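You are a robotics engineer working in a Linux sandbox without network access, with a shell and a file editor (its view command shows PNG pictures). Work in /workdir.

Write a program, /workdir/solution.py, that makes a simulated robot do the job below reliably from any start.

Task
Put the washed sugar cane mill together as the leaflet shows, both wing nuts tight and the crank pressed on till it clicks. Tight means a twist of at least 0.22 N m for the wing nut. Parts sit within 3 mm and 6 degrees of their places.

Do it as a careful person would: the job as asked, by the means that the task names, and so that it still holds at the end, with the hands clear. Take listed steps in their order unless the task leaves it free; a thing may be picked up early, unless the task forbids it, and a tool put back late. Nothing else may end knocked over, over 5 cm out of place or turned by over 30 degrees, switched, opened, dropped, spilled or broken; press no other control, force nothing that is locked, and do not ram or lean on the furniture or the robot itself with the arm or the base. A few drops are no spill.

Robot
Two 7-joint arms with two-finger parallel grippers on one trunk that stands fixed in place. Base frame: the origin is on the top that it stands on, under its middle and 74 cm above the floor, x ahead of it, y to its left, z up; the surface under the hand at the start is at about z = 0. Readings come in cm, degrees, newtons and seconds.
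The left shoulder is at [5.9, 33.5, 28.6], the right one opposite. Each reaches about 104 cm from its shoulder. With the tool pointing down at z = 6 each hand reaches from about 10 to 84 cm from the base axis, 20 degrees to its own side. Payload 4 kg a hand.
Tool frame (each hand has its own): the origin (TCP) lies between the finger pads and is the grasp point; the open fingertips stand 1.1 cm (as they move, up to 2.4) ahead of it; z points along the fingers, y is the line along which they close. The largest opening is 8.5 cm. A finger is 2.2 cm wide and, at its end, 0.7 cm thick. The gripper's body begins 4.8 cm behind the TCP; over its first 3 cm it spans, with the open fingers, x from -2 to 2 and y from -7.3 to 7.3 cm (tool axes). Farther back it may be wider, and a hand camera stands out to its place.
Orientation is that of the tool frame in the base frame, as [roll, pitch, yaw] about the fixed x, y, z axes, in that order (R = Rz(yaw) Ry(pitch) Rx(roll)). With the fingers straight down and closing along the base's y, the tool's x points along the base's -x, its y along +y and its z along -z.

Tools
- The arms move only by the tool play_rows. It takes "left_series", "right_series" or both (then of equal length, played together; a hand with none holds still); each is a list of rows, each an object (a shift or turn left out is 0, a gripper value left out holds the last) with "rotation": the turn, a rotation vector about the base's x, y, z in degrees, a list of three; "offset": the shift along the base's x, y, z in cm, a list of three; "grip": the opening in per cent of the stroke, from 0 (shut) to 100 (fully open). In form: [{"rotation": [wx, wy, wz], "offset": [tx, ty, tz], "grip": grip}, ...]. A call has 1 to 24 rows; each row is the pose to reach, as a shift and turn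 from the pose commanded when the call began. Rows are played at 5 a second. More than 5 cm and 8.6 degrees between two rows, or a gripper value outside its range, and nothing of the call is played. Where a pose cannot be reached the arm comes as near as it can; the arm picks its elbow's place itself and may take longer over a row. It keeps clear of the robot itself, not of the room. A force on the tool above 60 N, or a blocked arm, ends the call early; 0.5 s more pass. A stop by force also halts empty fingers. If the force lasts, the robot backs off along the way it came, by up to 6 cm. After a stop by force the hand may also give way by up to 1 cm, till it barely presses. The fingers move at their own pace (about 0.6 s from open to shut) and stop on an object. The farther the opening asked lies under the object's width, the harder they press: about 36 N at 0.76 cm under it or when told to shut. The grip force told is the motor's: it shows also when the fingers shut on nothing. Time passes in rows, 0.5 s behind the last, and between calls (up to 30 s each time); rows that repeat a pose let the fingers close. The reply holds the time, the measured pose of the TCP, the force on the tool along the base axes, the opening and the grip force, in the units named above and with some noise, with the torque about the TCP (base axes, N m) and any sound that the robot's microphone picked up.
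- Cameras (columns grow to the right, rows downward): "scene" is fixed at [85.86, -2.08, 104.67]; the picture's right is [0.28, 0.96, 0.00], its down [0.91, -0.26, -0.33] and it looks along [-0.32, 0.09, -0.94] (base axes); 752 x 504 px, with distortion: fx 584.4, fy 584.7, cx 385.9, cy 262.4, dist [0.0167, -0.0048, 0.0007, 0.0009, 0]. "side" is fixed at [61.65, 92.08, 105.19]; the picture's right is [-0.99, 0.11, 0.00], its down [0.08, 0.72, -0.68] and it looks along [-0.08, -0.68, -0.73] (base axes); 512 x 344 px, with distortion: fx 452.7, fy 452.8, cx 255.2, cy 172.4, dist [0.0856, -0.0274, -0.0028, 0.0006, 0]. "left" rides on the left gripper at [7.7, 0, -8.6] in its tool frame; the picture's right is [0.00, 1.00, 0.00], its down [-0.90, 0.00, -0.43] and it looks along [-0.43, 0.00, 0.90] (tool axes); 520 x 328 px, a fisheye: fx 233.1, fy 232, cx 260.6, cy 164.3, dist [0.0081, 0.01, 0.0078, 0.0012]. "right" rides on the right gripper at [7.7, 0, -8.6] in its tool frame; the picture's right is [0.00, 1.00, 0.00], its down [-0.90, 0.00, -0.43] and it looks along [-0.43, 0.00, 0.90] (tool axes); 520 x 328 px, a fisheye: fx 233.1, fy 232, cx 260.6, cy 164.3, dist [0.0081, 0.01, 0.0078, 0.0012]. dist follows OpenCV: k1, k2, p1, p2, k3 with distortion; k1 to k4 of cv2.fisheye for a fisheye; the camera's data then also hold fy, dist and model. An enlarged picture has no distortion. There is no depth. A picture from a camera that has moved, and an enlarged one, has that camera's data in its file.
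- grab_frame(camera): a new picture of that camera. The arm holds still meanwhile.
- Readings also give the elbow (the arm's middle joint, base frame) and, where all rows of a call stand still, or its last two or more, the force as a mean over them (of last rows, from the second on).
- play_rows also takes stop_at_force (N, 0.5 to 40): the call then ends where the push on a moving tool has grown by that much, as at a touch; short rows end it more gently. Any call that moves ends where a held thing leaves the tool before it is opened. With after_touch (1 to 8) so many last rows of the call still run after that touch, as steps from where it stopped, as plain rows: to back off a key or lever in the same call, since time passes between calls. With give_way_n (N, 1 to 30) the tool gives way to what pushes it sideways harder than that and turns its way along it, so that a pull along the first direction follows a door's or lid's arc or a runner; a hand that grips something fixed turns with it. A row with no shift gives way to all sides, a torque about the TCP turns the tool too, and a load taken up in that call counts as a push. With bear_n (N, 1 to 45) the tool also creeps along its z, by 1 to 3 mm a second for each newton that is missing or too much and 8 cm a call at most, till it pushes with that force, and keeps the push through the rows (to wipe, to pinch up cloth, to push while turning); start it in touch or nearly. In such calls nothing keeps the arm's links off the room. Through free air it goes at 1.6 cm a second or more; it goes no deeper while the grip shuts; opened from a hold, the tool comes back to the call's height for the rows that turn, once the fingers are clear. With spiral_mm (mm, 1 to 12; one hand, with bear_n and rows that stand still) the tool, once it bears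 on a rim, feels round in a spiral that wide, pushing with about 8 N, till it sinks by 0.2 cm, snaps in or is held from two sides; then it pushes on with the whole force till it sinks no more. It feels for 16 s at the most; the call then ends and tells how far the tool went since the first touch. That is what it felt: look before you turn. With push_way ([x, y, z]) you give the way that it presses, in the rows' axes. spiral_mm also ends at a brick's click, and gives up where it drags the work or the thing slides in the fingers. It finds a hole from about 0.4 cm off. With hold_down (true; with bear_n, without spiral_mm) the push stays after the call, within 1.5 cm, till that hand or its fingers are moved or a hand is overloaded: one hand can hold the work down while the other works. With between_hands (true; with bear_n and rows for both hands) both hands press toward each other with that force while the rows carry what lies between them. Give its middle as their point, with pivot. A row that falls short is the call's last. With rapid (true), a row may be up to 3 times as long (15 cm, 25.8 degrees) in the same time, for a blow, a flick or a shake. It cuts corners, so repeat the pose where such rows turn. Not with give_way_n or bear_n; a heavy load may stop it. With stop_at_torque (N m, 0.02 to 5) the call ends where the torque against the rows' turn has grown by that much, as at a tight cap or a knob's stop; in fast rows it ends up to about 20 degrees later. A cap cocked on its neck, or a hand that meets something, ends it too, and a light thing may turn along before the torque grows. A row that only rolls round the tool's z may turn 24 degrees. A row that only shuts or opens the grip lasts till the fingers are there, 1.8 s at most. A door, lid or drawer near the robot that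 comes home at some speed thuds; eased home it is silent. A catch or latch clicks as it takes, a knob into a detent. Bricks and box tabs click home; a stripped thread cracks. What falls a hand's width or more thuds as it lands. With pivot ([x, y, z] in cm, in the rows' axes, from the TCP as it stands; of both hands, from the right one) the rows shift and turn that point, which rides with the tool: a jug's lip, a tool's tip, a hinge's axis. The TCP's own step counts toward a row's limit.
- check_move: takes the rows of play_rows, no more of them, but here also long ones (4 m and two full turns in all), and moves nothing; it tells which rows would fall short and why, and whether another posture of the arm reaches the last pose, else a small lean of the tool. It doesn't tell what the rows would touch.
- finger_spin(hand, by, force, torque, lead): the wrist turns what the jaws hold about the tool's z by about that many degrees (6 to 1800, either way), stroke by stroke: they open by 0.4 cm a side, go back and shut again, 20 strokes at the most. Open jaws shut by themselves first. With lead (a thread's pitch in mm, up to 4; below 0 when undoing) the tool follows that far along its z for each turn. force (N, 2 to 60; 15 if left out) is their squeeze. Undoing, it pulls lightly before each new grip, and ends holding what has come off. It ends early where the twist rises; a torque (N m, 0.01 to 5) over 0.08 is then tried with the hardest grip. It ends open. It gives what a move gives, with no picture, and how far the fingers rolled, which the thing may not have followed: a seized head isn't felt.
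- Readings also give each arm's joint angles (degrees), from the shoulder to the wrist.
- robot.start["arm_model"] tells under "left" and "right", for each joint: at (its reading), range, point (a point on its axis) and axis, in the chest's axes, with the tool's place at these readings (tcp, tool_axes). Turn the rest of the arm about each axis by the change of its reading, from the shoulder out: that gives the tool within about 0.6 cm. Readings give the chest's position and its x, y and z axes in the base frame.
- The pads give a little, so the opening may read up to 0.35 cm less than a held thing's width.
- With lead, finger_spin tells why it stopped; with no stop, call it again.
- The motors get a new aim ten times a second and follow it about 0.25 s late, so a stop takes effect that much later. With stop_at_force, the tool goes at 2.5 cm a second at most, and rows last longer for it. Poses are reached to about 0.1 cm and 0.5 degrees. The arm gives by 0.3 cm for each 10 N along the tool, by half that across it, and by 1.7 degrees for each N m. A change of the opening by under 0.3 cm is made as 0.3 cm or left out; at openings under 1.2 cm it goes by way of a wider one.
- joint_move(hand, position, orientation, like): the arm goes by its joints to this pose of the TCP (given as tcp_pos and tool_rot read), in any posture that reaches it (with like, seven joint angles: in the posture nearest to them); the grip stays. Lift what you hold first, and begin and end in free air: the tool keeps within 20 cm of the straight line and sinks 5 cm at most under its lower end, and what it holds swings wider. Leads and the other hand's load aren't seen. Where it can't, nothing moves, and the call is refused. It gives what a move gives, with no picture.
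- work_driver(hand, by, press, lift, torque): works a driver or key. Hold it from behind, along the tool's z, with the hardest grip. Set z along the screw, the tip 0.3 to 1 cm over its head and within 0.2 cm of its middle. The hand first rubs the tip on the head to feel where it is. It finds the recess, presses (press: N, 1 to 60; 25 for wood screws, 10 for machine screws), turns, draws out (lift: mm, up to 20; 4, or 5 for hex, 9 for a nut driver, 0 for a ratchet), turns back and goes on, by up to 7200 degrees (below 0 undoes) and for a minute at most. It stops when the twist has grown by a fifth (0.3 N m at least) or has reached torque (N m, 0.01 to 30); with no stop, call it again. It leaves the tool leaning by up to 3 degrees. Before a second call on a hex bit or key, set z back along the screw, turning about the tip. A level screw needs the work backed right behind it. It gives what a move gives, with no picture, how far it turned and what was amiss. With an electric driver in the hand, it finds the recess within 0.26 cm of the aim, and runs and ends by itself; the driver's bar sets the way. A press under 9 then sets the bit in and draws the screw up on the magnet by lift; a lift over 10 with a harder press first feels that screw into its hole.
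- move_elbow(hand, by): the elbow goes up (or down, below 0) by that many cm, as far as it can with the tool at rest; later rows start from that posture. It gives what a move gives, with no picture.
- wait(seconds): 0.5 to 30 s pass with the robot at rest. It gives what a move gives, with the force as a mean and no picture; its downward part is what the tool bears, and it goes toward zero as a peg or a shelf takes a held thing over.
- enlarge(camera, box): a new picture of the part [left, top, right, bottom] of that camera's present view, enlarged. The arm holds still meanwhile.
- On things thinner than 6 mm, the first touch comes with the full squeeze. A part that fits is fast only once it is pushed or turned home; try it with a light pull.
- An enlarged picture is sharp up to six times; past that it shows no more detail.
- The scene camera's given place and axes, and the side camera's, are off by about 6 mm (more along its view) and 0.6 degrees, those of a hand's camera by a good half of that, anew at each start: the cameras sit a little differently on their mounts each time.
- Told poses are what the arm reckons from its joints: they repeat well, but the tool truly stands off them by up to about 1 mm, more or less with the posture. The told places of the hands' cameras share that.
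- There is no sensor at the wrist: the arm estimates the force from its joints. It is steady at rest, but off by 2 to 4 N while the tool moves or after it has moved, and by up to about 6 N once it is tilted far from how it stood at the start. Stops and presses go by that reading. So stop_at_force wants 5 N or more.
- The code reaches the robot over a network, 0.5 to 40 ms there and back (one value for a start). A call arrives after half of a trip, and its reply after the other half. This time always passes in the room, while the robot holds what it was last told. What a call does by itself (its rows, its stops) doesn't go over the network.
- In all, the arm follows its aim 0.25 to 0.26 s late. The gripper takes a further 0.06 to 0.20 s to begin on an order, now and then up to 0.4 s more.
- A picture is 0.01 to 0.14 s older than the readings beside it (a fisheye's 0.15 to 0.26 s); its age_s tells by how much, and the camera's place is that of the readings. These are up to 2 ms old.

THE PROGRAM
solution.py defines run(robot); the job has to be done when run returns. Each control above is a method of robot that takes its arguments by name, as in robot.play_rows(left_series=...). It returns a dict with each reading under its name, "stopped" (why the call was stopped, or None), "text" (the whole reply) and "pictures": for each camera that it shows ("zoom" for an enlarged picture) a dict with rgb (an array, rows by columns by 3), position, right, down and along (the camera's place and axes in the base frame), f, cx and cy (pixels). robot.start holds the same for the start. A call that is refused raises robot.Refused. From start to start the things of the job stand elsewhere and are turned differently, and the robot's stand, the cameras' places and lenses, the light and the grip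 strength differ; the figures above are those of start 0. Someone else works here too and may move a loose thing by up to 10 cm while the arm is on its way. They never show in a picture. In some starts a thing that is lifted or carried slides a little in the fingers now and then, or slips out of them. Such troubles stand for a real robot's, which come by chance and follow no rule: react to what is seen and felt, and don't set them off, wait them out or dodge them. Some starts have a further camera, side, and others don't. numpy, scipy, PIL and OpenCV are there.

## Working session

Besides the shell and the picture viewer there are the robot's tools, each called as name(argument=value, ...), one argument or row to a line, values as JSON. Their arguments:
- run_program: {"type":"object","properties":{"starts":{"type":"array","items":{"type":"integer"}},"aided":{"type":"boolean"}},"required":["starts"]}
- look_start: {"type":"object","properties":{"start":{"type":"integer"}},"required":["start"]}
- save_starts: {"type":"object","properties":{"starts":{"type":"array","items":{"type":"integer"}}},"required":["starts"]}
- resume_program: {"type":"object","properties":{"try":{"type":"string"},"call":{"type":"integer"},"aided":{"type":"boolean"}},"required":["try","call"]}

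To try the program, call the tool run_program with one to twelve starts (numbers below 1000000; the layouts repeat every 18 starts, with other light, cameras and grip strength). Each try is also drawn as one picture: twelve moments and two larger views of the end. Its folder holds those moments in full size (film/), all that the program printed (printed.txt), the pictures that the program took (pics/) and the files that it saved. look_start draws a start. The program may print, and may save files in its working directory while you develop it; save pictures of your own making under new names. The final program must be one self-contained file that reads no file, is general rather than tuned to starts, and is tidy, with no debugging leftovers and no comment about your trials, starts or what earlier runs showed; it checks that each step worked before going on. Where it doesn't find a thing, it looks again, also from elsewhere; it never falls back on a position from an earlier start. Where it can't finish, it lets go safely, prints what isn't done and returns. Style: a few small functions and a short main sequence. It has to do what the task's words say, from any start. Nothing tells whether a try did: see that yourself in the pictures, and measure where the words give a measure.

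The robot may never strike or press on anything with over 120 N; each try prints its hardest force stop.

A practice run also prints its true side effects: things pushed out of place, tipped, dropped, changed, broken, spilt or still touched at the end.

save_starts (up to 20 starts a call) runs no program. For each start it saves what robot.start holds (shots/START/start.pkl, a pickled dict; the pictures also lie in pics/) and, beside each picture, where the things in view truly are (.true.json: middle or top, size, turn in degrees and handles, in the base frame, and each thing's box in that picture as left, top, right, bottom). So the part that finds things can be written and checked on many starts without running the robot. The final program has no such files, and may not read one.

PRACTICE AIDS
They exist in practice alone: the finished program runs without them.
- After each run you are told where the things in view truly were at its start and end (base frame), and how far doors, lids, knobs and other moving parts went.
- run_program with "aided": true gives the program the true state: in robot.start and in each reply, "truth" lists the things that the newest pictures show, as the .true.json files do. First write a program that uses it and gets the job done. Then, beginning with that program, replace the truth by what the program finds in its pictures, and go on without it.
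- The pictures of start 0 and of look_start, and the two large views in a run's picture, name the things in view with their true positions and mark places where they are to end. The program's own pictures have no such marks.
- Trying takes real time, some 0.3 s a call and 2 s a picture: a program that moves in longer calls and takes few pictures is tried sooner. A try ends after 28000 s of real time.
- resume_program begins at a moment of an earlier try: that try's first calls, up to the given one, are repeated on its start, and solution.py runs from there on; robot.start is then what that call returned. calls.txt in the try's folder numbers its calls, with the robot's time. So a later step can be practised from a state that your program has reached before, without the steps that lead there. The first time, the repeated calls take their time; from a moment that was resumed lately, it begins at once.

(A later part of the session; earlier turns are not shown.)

```bash
cd /workdir && cat src/d_arm.py src/e_bench.py
```

```text
# ---------------------------------------------------------------- one arm and its camera

LOWEST = np.array([-150, -35, 22, -150, 14, -163])
HIGHEST = np.array([150, 100, 140, 150, 112, 163])
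EMPTY = 0.12


class Trouble(Exception):
    """Something didn't go as it should."""


class Arm:
    """An arm with its elbow up. A posture is its six angles other than the upper arm's twist."""

    def __init__(self, robot, side, readings):
        self.robot, self.side, self.readings = robot, side, readings
        self.outward = 1 if side == 'left' else -1
        model = robot.start['arm_model'][side]
        joints = np.array([*model['point'], model['tcp']]) + robot.start['chest position']
        links = np.diff(joints[1::2], axis=0)
        self.shoulder = np.r_[joints[0, :2], joints[1, 2]]
        self.lengths = np.linalg.norm(links, axis=1)
        twists = np.sign((np.array(model['axis'])[::2] * [Z, *links]).sum(1))
        self.signs = np.array([twists[0], 1, 1, twists[2], 1, twists[3]])
        self.lens = {**robot.start['pictures'][side]}
        self.camera = inv(self.pose) @ axes(self.lens['position'], self.lens['down'], self.lens['along'])
        self.mount = np.eye(4)
        self.held = self.grip = self.in_hand = self.bias = self.taken_from = None
        self.heard = ''

    def reading(self, name):
        return np.array(self.readings[f'{self.side}_{name}'], float)

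    @property
    def pose(self):
        pose = shift(*self.reading('tcp_pos'))
        pose[:3, :3] = Rotation.from_euler('xyz', self.reading('tool_rot'), degrees=True).as_matrix()
        return pose

    @property
    def width(self):
        return float(self.reading('gripper_width'))

    def posture(self, pose):
        """The posture that puts the tool at this pose."""
        upper, fore, hand = self.lengths
        reach = pose[:3, 3] - hand * pose[:3, 2] - self.shoulder
        bend = np.arccos(np.clip((reach @ reach - upper ** 2 - fore ** 2) / (2 * upper * fore), -1, 1))
        lift = np.arctan2(np.hypot(*reach[:2]), reach[2]) - np.arctan2(fore * np.sin(bend), upper + fore * np.cos(bend))
        swing = np.arctan2(reach[1], reach[0])
        wrist = Rotation.from_euler('ZY', [swing, lift + bend]).as_matrix().T @ pose[:3, :3]
        return np.degrees([swing, lift, bend, np.arctan2(wrist[1, 2], wrist[0, 2]),
                           np.arccos(np.clip(wrist[2, 2], -1, 1)), np.arctan2(-wrist[2, 1], wrist[2, 0])])

    def links(self, posture):
        """The poses of the upper arm, the forearm and the tool."""
        swing, lift, bend, twist, tilt, roll = posture
        upper = shift(*self.shoulder) @ turn(Z * swing) @ turn(Y * lift)
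        fore = upper @ shift(z=self.lengths[0]) @ turn(Y * bend)
        wrist = fore @ shift(z=self.lengths[1]) @ turn(Z * twist) @ turn(Y * tilt) @ turn(Z * (roll + 180))
        return upper, fore, wrist @ shift(z=self.lengths[2])

    def body(self, pose, width):
        """The two limbs, the hand and what it holds, as a list of (shape, pose)."""
        upper, fore, _ = self.links(self.posture(pose))
        held = [(self.held.shape, pose @ self.in_hand)] if self.held else []
        return [(LIMB, upper), (LIMB, fore @ shift(z=-8)), *gripper(pose, width), *held]

    def sweep(self, start, goal, step, angle):
        """The tool's poses, at most step and angle apart, while the joints go evenly from start to goal."""
        first, last, count = self.posture(start), self.posture(goal), 1
        while True:
            poses = [self.links(posture)[2] for posture in np.linspace(first, last, count + 1)]
            excess = (np.array([gap(a, b) for a, b in zip(poses, poses[1:])]) / (step, angle)).max()
            if excess <= 1:
                return poses[1:]
            count = int(count * excess) + 1

    def slack(self, pose):
        """By how many degrees the joints stay inside their ranges at this pose."""
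        posture = self.posture(pose)
        return min((posture - LOWEST).min(), (HIGHEST - posture).min())

    def call(self, control, **arguments):
        """Uses a control of the robot, and notices if the held thing is gone."""
        reply = getattr(self.robot, control)(**arguments)
        self.readings.update(reply)
        self.heard += str(reply.get('heard') or '')
        if self.held and self.width < EMPTY:
            lost, self.held = self.held, None
            if lost.seat is None:
                lost.pose = shift(z=-lowest(lost.shape, self.pose @ self.in_hand)) @ self.pose @ self.in_hand
            raise Trouble(f'the {lost.kind.name} has left the fingers')
        return reply

    def play(self, poses, width=None, **options):
        """Takes the tool through the poses, one a row. Returns why it was stopped, or None."""
        grip = {} if width is None else {'grip': float(np.clip(width / 0.085, 0, 100))}
        while len(poses):
            start, rows = self.pose, []
            for pose in poses[:24]:
                rotation = rotvec_of(pose @ inv(start))
                if rows and np.linalg.norm(rotation) > 165:
                    break
                rows.append({'offset': (pose - start)[:3, 3].tolist(), 'rotation': rotation.tolist(), **grip})
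            stopped = self.call('play_rows', **{f'{self.side}_series': rows}, **options)['stopped']
            if stopped:
                return stopped
            poses = poses[len(rows):]
        return None

    def slide(self, goal, step=3.0, **options):
        """Takes the tool straight to the goal."""
        return self.play(between(self.pose, goal, step, 6.0), **options)

    def set_width(self, width):
        self.play([self.pose], width)

    def raise_elbow(self):
        """Puts the elbow back up if it has wandered aside."""
        if np.linalg.norm(self.reading('elbow') - self.links(self.posture(self.pose))[1][:3, 3]) > 7:
            self.call('move_elbow', hand=self.side, by=40)

    def look(self, points=None):
        """An enlarged picture, from the hand's camera, of the place that the points span, or of all it sees."""
        self.call('wait', seconds=0.5)
        lens, size = self.lens, np.array(self.lens['rgb'].shape[1::-1])
        matrix = np.array([[lens['f'], 0, lens['cx']], [0, lens['fy'], lens['cy']], [0, 0, 1]])
        local = CUBE * 9 if points is None else apply(inv(self.pose @ self.camera), points)
        slopes = np.clip(local[:, :2] / np.maximum(local[:, 2:], 0.5), (-1.2, -0.8), (1.2, 0.8))
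        pixels = cv2.fisheye.distortPoints(slopes[None], matrix, np.array(lens['dist']))[0].clip(0, size)
        half = np.clip(np.ptp(pixels, axis=0).max() / 2 + 5, size[0] / 12, size[1] / 2 - 2)
        middle = np.clip((pixels.min(0) + pixels.max(0)) / 2, half, size - half)
        zoom = self.robot.enlarge(camera=self.side, box=[*map(float, middle - half), *map(float, middle + half)])
        told = dict(zip(('right', 'down', 'along', 'position'), (self.pose @ self.camera)[:3].T))
        return Picture({**zoom['pictures']['zoom'], **told}, self.mount, gripper(self.pose, self.width)[:1])

    def swing_to(self, goal):
        """Goes to the goal by the joints, with the elbow straight up."""
        like = np.insert(self.posture(goal) * self.signs, 2, 0.0)
        angles = Rotation.from_matrix(goal[:3, :3]).as_euler('xyz', degrees=True)
        self.call('joint_move', hand=self.side, position=goal[:3, 3].tolist(), orientation=angles.tolist(),
                  like=like.tolist())
# ---------------------------------------------------------------- what stands where, and getting about

DOWN = axes((0, 0, 0), -Y, -Z)
CUBE = box(SIDES, SIDES, SIDES)
NOWHERE = shift(z=-1000)


class Thing:
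    """A thing on the table, or, once it has a seat, a part that sits in the frame."""

    def __init__(self, kind, pose):
        self.kind, self.shape, self.pose, self.seat = kind, kind.shape, pose, None

    @property
    def middle(self):
        return self.kind.middle(self.pose)

    @property
    def corners(self):
        return apply(self.pose, self.shape.corners)


class Bench:
    """The robot's arms and what it knows of the table. Misses are the tool's poses at which a grip has failed."""

    def __init__(self, robot):
        self.robot, self.things, self.frame, self.table = robot, [], None, None
        readings = dict(robot.start)
        self.left, self.right = self.arms = [Arm(robot, side, readings) for side in ('left', 'right')]
        self.scene_mount, self.misses, self.frame_moved = np.eye(4), [], False
        self.fixtures = [(MAST, np.eye(4))] + [(COLUMN, shift(*arm.shoulder[:2])) for arm in self.arms]

    def all_of(self, *kinds):
        return [thing for thing in self.things if thing.kind in kinds]

    def placed(self, *but):
        """The things that no hand holds, as a list of (shape, pose)."""
        but = (*but, *(arm.held for arm in self.arms))
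        return [(thing.shape, thing.pose) for thing in self.things if thing not in but]

    def set_frame(self, pose):
        self.frame.pose = pose
        for thing in self.things:
            thing.pose = thing.pose if thing.seat is None else pose @ thing.seat

    def other(self, arm):
        return self.right if arm is self.left else self.left

    def nearest_first(self, point):
        return sorted(self.arms, key=lambda arm: np.linalg.norm(point - arm.shoulder))

    def from_edge(self, point):
        """How far inside the table's outline a point lies."""
        return cv2.pointPolygonTest(self.table, (float(point[0]), float(point[1])), True)

    def level(self, point):
        """The height of the table or board under a point."""
        return max([0.0] + [BOARD_TOP for board in self.all_of(*BOARDS)
                            if board.shape.distance(apply(inv(board.pose), [[*point[:2], BOARD_TOP / 2]]))[0] < 0])

    def over_mill(self, point):
        return (np.abs(apply(inv(self.frame.pose), point)[:2]) < FRAME.shape.high[:2]).all()

    def room(self, arm, pose, width, enough, *but):
        """How far the arm at this pose keeps from everything, but no more than enough."""
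        body, other = arm.body(pose, width), self.other(arm)
        spare = clearance(body, other.body(other.pose, other.width), enough + 3) - 3
        return min(spare, clearance(body[1:], self.fixtures, enough),
                   clearance(body, self.placed(*but), enough), *(lowest(*piece) for piece in body))


def raised(pose, height):
    return shift(z=max(0.0, height - pose[2, 3])) @ pose


def waypoints(arm, start, goal):
    """Poses that a way from start to goal may pass: some over both ends and some strewn over the table."""
    poses = [shift(z=rise) @ end for end in (start, goal) for rise in (4, 10, 18, 28)]
    poses += [arm.links(arm.posture(shift(z=4) @ end) - np.eye(6)[1] * back + np.eye(6)[4] * back * keep)[2]
              for end in (start, goal) for back in (10, 22, 35) for keep in (0, 1)]
    poses += [arm.links(posture)[2] for posture in np.random.default_rng(0).uniform(LOWEST, HIGHEST, (1500, 6))]
    return [pose for pose in poses if arm.slack(pose) > 1 and pose[2, 2] < 0.05 and 12 < pose[0, 3] and pose[2, 3] < 55
            and abs(pose[1, 3]) < 68]


def route(bench, arm, start, goal):
    """The corners of a short, free way from start to goal; None if there is none."""
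    poses = [start, goal, *waypoints(arm, start, goal)]
    postures = np.array([arm.posture(pose) for pose in poses]) * [1, 1, 0.7, 0.5, 0.5, 0.2]
    lengths = np.linalg.norm(postures[:, None] - postures, axis=2) + 3
    rooms = [min(bench.room(arm, end, arm.width, 1.5) - 0.4, 0.8) for end in (start, goal)]

    @functools.lru_cache(None)
    def free(a, b):
        for pose in arm.sweep(poses[a], poses[b], 2, 8):
            margin = min(2.5, *(room + 0.12 * gap(pose, end)[0] for room, end in zip(rooms, (start, goal))))
            if bench.room(arm, pose, arm.width, max(margin, 0) + 0.1) < margin:
                return False
        return True

    for _ in range(400):
        previous, path = dijkstra(lengths, indices=1, return_predecessors=True)[1], [0]
        while path[-1] > 1 or len(path) == 1:
            path.append(previous[path[-1]])
        if path[-1] < 0:
            return None
        blocked = next((pair for pair in zip(path, path[1:]) if not free(*pair)), None)
        if blocked is None:
            return [poses[k] for k in path]
        lengths[blocked] = lengths[blocked[::-1]] = np.inf
    return None


def travel(bench, arm, goal):
    """Takes the hand through free air to the goal."""
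    corners = route(bench, arm, arm.pose, goal) if arm.slack(goal) > 0 else None
    if corners is None:
        raise Trouble(f'the {arm.side} arm has no free way')
    step, angle = (3.5, 7.0) if arm.held else (6.0, 18.0)
    poses = [pose for a, b in zip(corners, corners[1:]) for pose in (*arm.sweep(a, b, step, angle), b)]
    for part in (*(poses[k:k + 20] for k in range(0, len(poses), 20)), [goal]):
        arm.raise_elbow()
        if arm.play(part, rapid=not arm.held) or gap(arm.pose, part[-1])[0] > 1.5:
            raise Trouble(f'the {arm.side} arm was stopped on its way')


def go(bench, arm, goal):
    """Like travel, after the other arm has made way."""
    park(bench, bench.other(arm))
    travel(bench, arm, goal)


def parking(arm):
    return shift(22, arm.outward * 62, 38) @ turn(Z * arm.outward * 60) @ DOWN


def park(bench, arm):
    if gap(arm.pose, parking(arm))[0] > 2:
        travel(bench, arm, parking(arm))


# ---------------------------------------------------------------- finding the things

def scene_picture(bench):
    """A sharp picture of the whole table."""
    height, width = bench.robot.start['pictures']['scene']['rgb'].shape[:2]
    boxes = [[max(0, i * width / 3 - 4), max(0, j * height / 3 - 3),
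              min(width, (i + 1) * width / 3 + 4), min(height, (j + 1) * height / 3 + 3)]
             for i in range(3) for j in range(3)]
    tiles = [bench.robot.enlarge(camera='scene', box=part)['pictures']['zoom'] for part in boxes]
    return Picture(mosaic(tiles), bench.scene_mount, bench.fixtures)


def sightings(bench, picture, kind, spots, cell, *but):
    """(merit, share of edges confirmed, pose) of what looks like this kind near the spots, the best first."""
    others = [(thing.shape, thing.pose) for thing in bench.things
              if thing not in but and (thing.kind not in BOARDS or kind in BOARDS)]
    leaflet = [(thing.shape, thing.pose) for thing in bench.all_of(LEAFLET)]
    hidden = picture.covered(others + picture.screens, 4) | picture.covered(leaflet, 2.5 / picture.grain(spots[0]))
    ground = picture.on_level(np.mgrid[:picture.size[0]:8, :picture.size[1]:8].T, 0.0)
    beyond = np.array([[bench.from_edge(point) < 2 for point in row] for row in ground], np.uint8)
    hidden |= cv2.resize(beyond, picture.size, interpolation=cv2.INTER_NEAREST) > 0
    clues, found = Clues(picture, kind, np.mean(spots, 0), cell, hidden), []
    for pose, top in clues.search(spots):
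        middle, eye = kind.middle(pose), picture.pose[:3, 3]
        rise = bench.level(middle) * (kind in PARTS)
        pose = shift(*(eye - middle) * rise / (eye - middle)[2]) @ pose
        pose, share = at_rest([picture], kind, pose, others, 0.2 + kind.shape.radius / 8)
        found.append((2 * share + clues.likeness(pose, top)[clues.half, clues.half], share, pose))
    return sorted(found, key=lambda sighting: -sighting[0])


def table_spots(bench, step, around=(45, 0), reach=75):
    """Points on the table, step apart, within reach of a place."""
    offsets = np.arange(-(reach // step), reach // step + 1) * step
    spots = [np.array([around[0] + x, around[1] + y, 0.0]) for x in offsets for y in offsets]
    return [spot for spot in spots if bench.from_edge(spot) > -step / 2]


def add_best(bench, picture, kind):
    """Notes the thing of this kind that the picture shows best. Returns the merit of that sighting."""
    merit, _, pose = (*sightings(bench, picture, kind, table_spots(bench, 16), 10), (0, 0, NOWHERE))[0]
    bench.things.append(Thing(kind, pose))
    return merit


def add_leaflet(bench, pictures):
    """Notes the leaflet: a light card that faces the frame, with the green table before and beside it."""
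    card = apply(CARD, [(x, y, 0) for x in np.linspace(-20, 20, 11) for y in (1, 4, 9, 15, 22, 28)])
    around = np.vstack([[(x, -11, 0) for x in np.linspace(-20, 20, 11)],
                        apply(CARD, [(22.5 * side, y, 0) for side in SIDES for y in (1, 3, 5, 8, 11, 14)])])
    points, weights = np.vstack([card, around]), np.r_[np.ones(len(card)), np.full(len(around), -2.0)]
    spots, best = np.array(table_spots(bench, 1.5, bench.frame.middle / 4, 40)), (-np.inf, None)
    votes = [np.pad((p.colours['light'] - p.colours['green']) * ~p.covered(p.screens), 1) for p in pictures]
    for rotation in (turn(Z * yaw) for yaw in range(0, 360, 3)):
        facing = spots[unit(spots - bench.frame.middle) @ rotation[:3, 1] > 0.3]
        scores = np.zeros(len(facing))
        for picture, vote in zip(pictures, votes):
            pixels = np.clip(picture.project(facing[:, None] + apply(rotation, points)) + 1, 0, picture.size + 1).astype(int)
            scores += vote[pixels[..., 1], pixels[..., 0]] @ weights
        if len(facing) and scores.max() > best[0]:
            best = scores.max(), shift(*facing[scores.argmax()]) @ rotation
    bench.things.append(Thing(LEAFLET, refine(pictures[-1:], LEAFLET.shape, best[1], [1, 1, 0.01, 0.01, 0.01, 3], [], 2.5)[0]))


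def viewpoints(bench, arm, target, distance, leans, roll):
    """Free poses of the hand from which its camera looks at the target; those with an early lean and the
    wrist near that roll come first."""
    poses = []
    for (rank, lean), yaw in itertools.product(enumerate(leans), range(0, 360, 15)):
        tool = turn(Z * yaw) @ DOWN @ turn(Y * lean)
        pose = shift(*target - apply(tool @ arm.camera, [0, -0.15 * distance, distance])) @ tool
        if arm.slack(pose) > 6:
            poses.append((35 * rank + abs(arm.posture(pose)[5] - roll), pose))
    return (pose for _, pose in sorted(poses, key=lambda pair: pair[0])
            if clearance(arm.body(pose, 8.5), bench.placed(), 3) >= 3
            and clearance(gripper(pose, 8.5), bench.fixtures, 3) >= 3)


def view(bench, target, distance):
    """Brings a hand's camera over the target. Returns that arm."""
    for arm in bench.nearest_first(target):
        roll = np.clip(arm.posture(arm.pose)[5], -60, 60)
        for pose in viewpoints(bench, arm, target, distance, (25, 10, -5, 40, -20, 55), roll):
            arm.set_width(8.5)
            go(bench, arm, pose)
            return arm
    raise Trouble('no hand can look there')


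def calibrate(bench, arm):
    """Looks at the frame from several sides to learn how the hand's camera truly sits, and where the frame is."""
    frame, pictures = bench.frame, []
    for roll, leans in ((-110, (25, 5)), (-50, (-25, -10, 5)), (50, (-25, -10, 5)), (110, (25, 5))):
        go(bench, arm, next(viewpoints(bench, arm, frame.middle, 27, leans, roll)))
        pictures.append(arm.look(frame.corners))

    def settle(rough):
        numbers = 0.0
        for scale in (0.05, 0.1, 0.2, 0.4, 1.0):
            small = [picture.shrunk(scale) for picture in pictures]
            numbers, shares = fit(lambda n: [(p, p.told @ nudge(n[6:]), frame.shape, moved(frame.shape, rough, n[:6]), [])
                                             for p in small],
                                  [2, 2, 0.01, 0.01, 0.01, 2, 0.4, 0.4, 0.6, 0.4, 0.4, 0.4], (5, 4, 3, 2), numbers)
        return min(shares), moved(frame.shape, rough, numbers[:6]), nudge(numbers[6:])

    share, pose, mount = max((settle(shift(*1.5 * way) @ flat(frame.pose)) for way in (0 * X, X, -X, Y, -Y)),
                             key=lambda result: result[0])
    if share < 0.45:
        raise Trouble('the frame is not where it seemed to be')
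    arm.mount = mount
    bench.set_frame(pose)


def find_frame(bench):
    """Looks for the frame anew, around the place where it was."""
    frame, seated = bench.frame, [thing for thing in bench.things if thing.seat is not None]
    picture = view(bench, frame.middle, 36).look()
    seen = sightings(bench, picture, FRAME, table_spots(bench, 7, frame.middle, 14), 4.5, frame, *seated)
    if not seen or seen[0][0] < 1:
        raise Trouble('the frame is not to be seen')
    bench.set_frame(seen[0][2])
    bench.frame_moved = False


def survey(bench):
    """Gets the cameras to agree and notes everything on the table. Returns the parts that it isn't sure of."""
    for arm in bench.arms:
        arm.slide(raised(arm.pose, 40), 4.5)
        arm.swing_to(parking(arm))
    picture = scene_picture(bench)
    bench.table, bench.things = table_outline(picture), []
    if add_best(bench, picture, FRAME) < 1:
        raise Trouble('the frame is not to be seen')
    bench.frame = bench.things[0]
    go(bench, bench.right, shift(*bench.frame.pose[:2, 3] - (5, 8), 36) @ DOWN @ turn(Y * -6))
    add_leaflet(bench, [picture, bench.right.look()])
    told = bench.frame.middle
    for arm in (bench.right, bench.left):
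        calibrate(bench, arm)
    picture.mount = bench.scene_mount = inv(picture.told) @ shift(*(bench.frame.middle - told) * [1, 1, 0]) @ picture.pose
    bench.table = table_outline(picture)
    for kind in BOARDS:
        add_best(bench, picture, kind)
        board = bench.things[-1]
        close = view(bench, board.middle, 32).look()
        board.pose = kind.nearest(at_rest([close], kind, board.pose, bench.placed(board), 1.2)[0], bench.frame.pose)
    return [bench.things[-1] for kind in PARTS if add_best(bench, picture, kind) < 1.9]
```

```bash
cd /workdir && cat src/f_plans.py src/g_handling.py
```

```text
# ---------------------------------------------------------------- ways to hold and to carry the parts

STAND_OFF = 4.5
Carry = collections.namedtuple('Carry', 'cost grip start end')


class Grip:
    """The tool's pose in a part's own axes, the part's width there, and whether it can be fitted so.

    The open fingers are wider than the part by spare; shut, they may miss its width by play.
    """

    def __init__(self, pose, width, final=False, cost=0, spare=1.2, play=0.35):
        self.pose, self.width, self.final, self.cost, self.play = pose, width, final, cost, play
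        self.opening = min(8.4, width + spare)


def grips(point, closing, approach, width, bite, leans=(0,), final=False, cost=0, spare=1.2):
    """Grips whose fingertips reach by bite past a point. They lean about the line of closing, best by the first lean."""
    return [Grip(axes(point, side * closing, apply(turn(closing * lean), approach)) @ shift(z=bite - fingertip(width)),
                 width, final, cost + abs(lean - leans[0]), spare) for lean in leans for side in SIDES]


LEANS = (0, 12, -12, 25, -25)
GRIPS = {
    PAN: grips((0, -7.45, 2.2), Y, -Z, 0.3, 1.15, (0,), True) + grips((0, -7.45, 2.2), Y, -Z, 0.3, 0.9, LEANS, True, 10)
    + grips((0, 7.45, 2.2), Y, -Z, 0.3, 1.2, LEANS) + grips((0, -7.45, 2.2), Y, -Z, 0.3, 1.2, LEANS)
    + grips((4.05, 0, 2.2), X, -Z, 0.3, 1.2, LEANS) + grips((-4.05, 0, 2.2), X, -Z, 0.3, 1.2, LEANS),
    SIEVE: grips((0, 0, 4.2), Y, -Z, 0.3, 1.4, LEANS, True) + grips((0, 0, 3.4), X, -Y, 7.4, 0.13, (0,), True, 20),
    LOWER: grips((0, 0, 0), Y, -Z, 3.9, 0.9, LEANS, True),
    DRIVE: grips((0.3, 0, 0), Y, -Z, 3.95, 0.9, LEANS, True),
    BLOCK: grips((0, 0, 1.6), X, -Z, 1.8, 1.0, (0,), True) + grips((0, 0, 1.6), X, -Z, 1.8, 1.5, LEANS)
    + grips((0, 0, 0), Y, -X, 2.38, 0.0, (-45, -30, -60)) + grips((0, 0, 0), X, -Y, 1.8, 0.0, (45, 30, 60)),
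    PLATE: grips((0, 0, 0.4), Y, -Z, 5.6, 0.8, LEANS, True),
    NUT: grips((0, 0, 2.2), Y, -Z, 0.35, 0.8, (0,), True) + grips((0, -0.76, 1.5), X, -Y, 3.55, 0, (0,), True),
    CRANK: grips((1.61, 0, -2.8), X, -Y, 0.82, 0.5, (0, -15), True, 0, 0.6)
    + grips((1.61, 0, -2.8), X, Y, 0.82, 0.65, (0, 15), True)
    + grips((4.8, 0, -7.5), Z, Y, 2.6, 0.5, (45, 30, 60, 0, -30)) + grips((4.8, 0, -7.5), Z, -Y, 2.6, 0.5, (-45, -30, -60, 0, 30)),
}


def pinches(thing):
    """Rough grips, good only for moving the thing to a better place."""
    pose, found = thing.kind.level(thing.pose), []
    along = axes(thing.middle, pose[:3, np.abs(pose[2, :3]).argmin()], -Z)
    for yaw, lean, lift in itertools.product(range(0, 360, 15), (0, 15, -15, 30, -30), (0.05, 0.45, 0.9)):
        tool = along @ turn(Z * yaw) @ turn(Y * lean)
        tool = shift(z=thing.corners[:, 2].min() + lift + 1.1 * abs(tool[2, 0]) - tool[2, 3]) @ tool
        points = apply(inv(tool) @ thing.pose, thing.shape.skin)
        span = points[(np.abs(points[:, 0]) < 1.1) & (points[:, 2] < 0), 1]
        if len(span) and 0.2 < np.ptp(span) < 7.5:
            tool = tool @ shift(0, (span.min() + span.max()) / 2, -fingertip(np.ptp(span)))
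            found.append(Grip(inv(pose) @ tool, np.ptp(span), False, 30 * np.ptp(span) + 100 * lift + abs(lean), 1.5, 2.0))
    return found


def awkwardness(bench, arm, thing, pose, grip):
    """What it costs the arm to hold the thing at this pose with this grip; inf if it can't."""
    tool = pose @ grip.pose
    back, lean = tool @ shift(z=-STAND_OFF), tilt_of(tool[:3, 2], -Z)
    if lean > 91 or min(arm.slack(tool), arm.slack(back), arm.slack(shift(z=5) @ tool)) < 3:
        return np.inf
    if any(np.all(np.array(gap(tool @ turn(Z * flip), miss)) < (0.5, 8)) for miss in bench.misses for flip in (0, 180)):
        return np.inf
    boards = bench.all_of(*BOARDS)
    floors, others = [(board.shape, board.pose) for board in boards], bench.placed(thing, *boards)
    hands = [gripper(tool, grip.width), gripper(tool, grip.opening), gripper(back, grip.opening)]
    if any(min(lowest(*piece) for piece in hand) < -0.2 or clearance(hand, floors, 0.0) < -0.2 for hand in hands[:2]):
        return np.inf
    room = min(clearance(hand + arm.body(tool, 0)[:2], others + bench.fixtures[:1], 1.5) for hand in hands)
    posture = arm.posture(tool)
    strain = max(0, 25 - arm.slack(tool)) + 0.05 * abs(posture[5]) + 0.1 * abs(posture[3])
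    return np.inf if room < 0.1 else grip.cost + 0.5 * lean + strain + 15 / room


def ways(bench, arm, thing, among, *poses):
    """For each of these grips that is possible at one of the poses, its least cost and the pose that gives it."""
    variants = [variant for pose in poses for variant in thing.kind.variants(pose)]
    costs = {grip: min(((awkwardness(bench, arm, thing, variant, grip), variant) for variant in variants),
                       key=lambda pair: pair[0]) for grip in among}
    return {grip: pair for grip, pair in costs.items() if pair[0] < np.inf}


def best_carry(first, second, more=0.0):
    """The cheapest carry with a grip that two sets of ways share; more is added to its cost."""
    return min((Carry(first[grip][0] + second[grip][0] + more, grip, first[grip][1], second[grip][1])
                for grip in first if grip in second), key=lambda carry: carry.cost, default=Carry(np.inf, None, None, None))


def free_spots(bench, thing, giver, taker):
    """Bare places on the table or on a board that one arm reaches and where the other works easily, the best first."""
    heights = np.full((400, 400), -1.0, np.float32)
    solids = [np.c_[bench.table, np.zeros(len(bench.table))]]
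    solids += [apply(pose, solid) for shape, pose in bench.placed(thing) + bench.fixtures for solid in shape.solids]
    for solid in sorted(solids, key=lambda corners: corners[:, 2].max()):
        cv2.fillConvexPoly(heights, cv2.convexHull((solid[:, 1::-1] * 2 + 200).round().astype(np.int32)), solid[:, 2].max())
    room = sum(cv2.distanceTransform(np.uint8(np.abs(heights - level) < 0.1), cv2.DIST_L2, 5) for level in (0, BOARD_TOP)) / 2
    places = np.dstack([*(np.indices(heights.shape) - 200) / 2, heights])
    reach = {hand: np.linalg.norm((places - hand.shoulder)[..., :2], axis=2) for hand in bench.arms}
    merits = (6 * np.minimum(room - thing.shape.radius, 6) - np.abs(reach[taker] - 48) - np.maximum(reach[giver] - 64, 0)
              - 0.3 * np.linalg.norm(places - thing.middle, axis=2))
    merits[(room < thing.shape.radius + 1) | (places[..., 0] < 15) | (np.minimum(*reach.values()) < 27)
           | (reach[taker] > 70) | (reach[giver] > 80)] = -np.inf
    spots = []
    while len(spots) < 4 and merits.max() > -np.inf:
        spots.append(places.reshape(-1, 3)[merits.argmax()])
        merits[np.linalg.norm(places - spots[-1], axis=2) < 10] = -np.inf
    return spots


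def plan(bench, thing, goals, fitters):
    """(arm, carry, whether it ends at a goal) for the first of the fewest carries by which a fitter gets to a goal."""
    kind = thing.kind
    arms = bench.nearest_first(thing.middle)
    takes = {arm: ways(bench, arm, thing, GRIPS[kind], thing.pose) for arm in arms}
    fits = {arm: ways(bench, arm, thing, [grip for grip in GRIPS[kind] if grip.final and arm in fitters], *goals)
            for arm in arms}
    for arm in arms:
        if best_carry(takes[arm], fits[arm]).grip:
            return arm, best_carry(takes[arm], fits[arm]), True

    @functools.lru_cache(None)
    def stopovers(fitter, spot):
        """The thing's poses at a spot, and what it costs to get to the goal from each in one carry, in two and at all."""
        poses = [shift(*spot) @ turn(Z * yaw) @ rest for rest in kind.rests for yaw in range(0, 360, 30)]
        stops = [ways(bench, fitter, thing, GRIPS[kind], pose) for pose in poses]
        one = [best_carry(stop, fits[fitter]).cost for stop in stops]
        two = [min(best_carry(stop, other, more).cost for other, more in zip(stops, one)) for stop in stops]
        return poses, one, two, [0] * len(poses)

    for further, arm, fitter in itertools.product((1, 2, 3), arms, [arm for arm in arms if fits[arm]]):
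        if further == 2:
            rough = ways(bench, arm, thing, pinches(thing), thing.pose)
            takes[arm].update(sorted(rough.items(), key=lambda item: item[1][0])[:16])
        for spot in free_spots(bench, thing, arm, fitter) if takes[arm] else ():
            stops = stopovers(fitter, tuple(spot))
            carries = [best_carry(takes[arm], ways(bench, arm, thing, takes[arm], pose), more)
                       for pose, more in zip(stops[0], stops[further]) if more < np.inf]
            if any(carry.grip for carry in carries):
                return arm, min(carries, key=lambda carry: carry.cost), False
    bench.misses.clear()
    raise Trouble(f'no hand has a grip for the {kind.name}')
# ---------------------------------------------------------------- looking at a part, taking it and setting it down

OVER_MILL = 16.5


def around(points, margin):
    return (points[:, None] + margin * CUBE).reshape(-1, 3)


def inspect(bench, thing, spot):
    """Looks closely for the thing at a spot on the table. Returns the picture."""
    size, middle = thing.shape.radius, np.r_[spot[:2], bench.level(spot) + 1.5]
    picture = view(bench, middle, 19 + 0.8 * size).look(middle + (size + 2) * CUBE * [1, 1, 0])
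    seen = sightings(bench, picture, thing.kind, [middle * [1, 1, 0]], 3, thing)
    if not seen or seen[0][0] < 1.4:
        raise Trouble(f'the {thing.kind.name} is not there')
    thing.pose = seen[0][2]
    return picture


def guesses(bench, thing):
    """Spots where the thing may be: where it was, then what wide views show near there, from afar and all over."""
    def shown(picture, spots, cell):
        return [thing.kind.middle(pose) for merit, _, pose in sightings(bench, picture, thing.kind, spots, cell, thing)[:1]
                if merit > 1.0]

    def near(spot):
        try:
            return shown(view(bench, spot * [1, 1, 0], 30).look(), table_spots(bench, 7, spot, 14), 4.5)
        except Trouble:
            return []

    if thing.pose is not NOWHERE:
        yield thing.middle
        yield from near(thing.middle)
    for arm in bench.arms:
        park(bench, arm)
    yield from shown(scene_picture(bench), table_spots(bench, 16), 10)
    for spot in (*(board.middle for board in bench.all_of(*BOARDS)), *table_spots(bench, 26, reach=55)):
        yield from near(spot)


def locate(bench, thing):
    """Finds a loose thing exactly. Returns a close picture of it."""
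    for spot in guesses(bench, thing):
        with contextlib.suppress(Trouble):
            return inspect(bench, thing, spot)
    thing.pose = NOWHERE
    raise Trouble(f'the {thing.kind.name} is not to be seen')


def grasp(bench, arm, thing, pose, grip, *pictures):
    """Shuts the fingers on the thing, which has about this pose; the pictures show it from elsewhere.

    Returns by how much the thing is rolled from the pose that the grip is made for.
    """
    arm.set_width(grip.opening)
    go(bench, arm, pose @ grip.pose @ shift(z=-STAND_OFF))
    pictures = [*pictures, arm.look(around(thing.corners, 0.7))]
    level, screens = thing.kind.level(thing.pose), bench.placed(thing)
    rough = max((at_rest(pictures, thing.kind, start, screens, 0.6) for start in (thing.pose, level @ inv(thing.pose) @ level)),
                key=lambda result: result[1])[0]
    thing.pose, share = at_rest(pictures[-1:], thing.kind, rough, screens, 0.15)
    if share < 0.35:
        raise Trouble(f'the {thing.kind.name} has moved')
    tool = thing.kind.nearest(thing.pose, pose) @ grip.pose
    tool = shift(z=max(0, bench.level(tool[:3, 3]) - 0.05 - lowest(*gripper(tool, grip.width)[0]))) @ tool
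    arm.slide(tool @ shift(z=-STAND_OFF))
    arm.slide(tool, stop_at_force=7)
    arrived = gap(arm.pose, tool)[0] < 0.35
    if arrived:
        arm.set_width(0)
    if not arrived or arm.width < EMPTY or abs(arm.width + 0.1 - grip.width) > grip.play:
        bench.misses.append(tool)
        arm.set_width(grip.opening)
        arm.slide(tool @ shift(z=-STAND_OFF))
        raise Trouble(f'the {thing.kind.name} is not between the fingers' if arrived else 'something is in the way')
    rolled = inv(thing.kind.level(thing.pose)) @ thing.pose
    arm.held, arm.grip, arm.in_hand = thing, grip, inv(grip.pose) @ rolled
    thing.pose = arm.taken_from = arm.pose @ arm.in_hand
    return rolled


def lift(bench, arm):
    """Lifts the held thing off what it stands on, or out of the mill."""
    pose = arm.pose @ arm.in_hand
    rise = (OVER_MILL - lowest(arm.held.shape, pose)) * bench.over_mill(arm.held.kind.middle(pose))
    arm.slide(shift(z=max(rise, 3)) @ arm.pose, 1.0)


def take(bench, arm, thing, carry, picture):
    """Picks the thing up. Returns the pose that it will have at the end of the carry."""
    rolled = grasp(bench, arm, thing, carry.start, carry.grip, picture)
    if carry.grip.final:
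        see_gripped(bench, arm, arm.look(around(thing.corners, 0.5)))
    lift(bench, arm)
    return carry.end @ rolled


def fit_held(bench, arm, picture, spread, doubt, angle=0):
    """Like refine, for the held thing: it moves between the pads, from a start that is turned there by angle."""
    thing, tool = arm.held, arm.pose
    pads = axes(apply(tool, (0, 0, fingertip(arm.width) - 0.7)), tool[:3, 1], Z - tool[:3, 1] * tool[2, 1])
    start = moved(thing.shape, tool @ arm.bias @ arm.in_hand, np.r_[0, 0, 0, Y * angle], pads)
    roll = 6 * np.abs((inv(pads) @ start)[:3, 2]) * (thing.kind is NUT and arm.width > 1)
    level, down, swing = spread
    return refine([picture], thing.shape, start, [level, 0.03, down, *(roll + (0.2, swing, 0.2))], bench.placed(), doubt, pads)


def see_gripped(bench, arm, picture):
    """Learns how the thing sits in the fingers while it still stands at a known height, and so by how much it
    looks farther from the camera than it is."""
    thing, arm.bias = arm.held, np.eye(4)
    seen, share = fit_held(bench, arm, picture, (0.4, 0.4, 0.2), 0.6)
    if share < 0.25:
        raise Trouble(f'the {thing.kind.name} sits askew in the fingers')
    sight = thing.kind.middle(seen) - picture.pose[:3, 3]
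    arm.bias = shift(*sight @ arm.pose[:3, :3] * (thing.kind.middle(seen) - thing.middle)[2] / min(sight[2], -5))
    arm.in_hand = inv(arm.pose @ arm.bias) @ seen


def see_held(bench, arm, picture):
    """Corrects where the held thing sits in the fingers. The more it would have slid, the clearer that has to show."""
    fits = [fit_held(bench, arm, picture, spread, doubt)
            for spread, doubt in (((0.02, 0.02, 0.2), 0.6), ((0.02, 0.5, 2), 1.2), ((0.5, 0.5, 8), 1.2))]
    if max(share for _, share in fits) < 0.45:
        fits += [fit_held(bench, arm, picture, (0.5, 0.5, 8), 1.2, angle) for angle in range(-75, 76, 10)]
    seen, share = fits[np.argmax([share - (0, 0.03, 0.15)[min(k, 2)] for k, (_, share) in enumerate(fits)])]
    arm.in_hand = inv(arm.pose @ arm.bias) @ seen
    arm.held.pose = arm.pose @ arm.in_hand
    if share < 0.25:
        raise Trouble(f'the {arm.held.kind.name} sits askew in the fingers')


def bring(arm, pose):
    """The pose of the tool that puts the held thing at this pose."""
    return pose @ inv(arm.in_hand)


def let_go(bench, arm):
    """Opens the fingers, if they hold anything, and draws them back."""
    if arm.held:
        arm.held.pose, arm.held = arm.pose @ arm.in_hand, None
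        bench.set_frame(bench.frame.pose)
        arm.set_width(max(arm.grip.opening, arm.width + 0.6))
        arm.slide(arm.pose @ shift(z=-STAND_OFF), 1.5)


def set_down(bench, arm, pose):
    """Stands the held thing on the table."""
    go(bench, arm, bring(arm, shift(z=2.0) @ pose))
    if not arm.slide(bring(arm, shift(z=0.4) @ pose), 0.4, stop_at_force=6):
        arm.slide(bring(arm, shift(z=-0.1) @ pose), 0.1, stop_at_force=6)
    let_go(bench, arm)


def put_aside(bench, arm):
    """Stands the held thing where it came from or, if it no longer sits in the fingers so, on a bare place."""
    thing, kind = arm.held, arm.held.kind
    rolled = inv(kind.level(arm.taken_from)) @ arm.taken_from
    grip = Grip(rolled @ inv(arm.in_hand), arm.width)
    hanging = DOWN @ inv(grip.pose)
    hanging = shift(z=-min(lowest(thing.shape, hanging), lowest(*gripper(DOWN, arm.width)[0]))) @ hanging
    places = [shift(*spot) @ turn(Z * yaw) for spot in free_spots(bench, thing, arm, arm) for yaw in range(0, 360, 30)]
    for poses in ([kind.level(arm.taken_from)], [place @ rest for place in places for rest in kind.rests],
                  [place @ hanging for place in places]):
        costs = [awkwardness(bench, arm, thing, pose, grip) for pose in poses]
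        if min(costs, default=np.inf) < np.inf:
            return set_down(bench, arm, poses[np.argmin(costs)] @ rolled)
    raise Trouble(f'there is no place for the {kind.name}')
```

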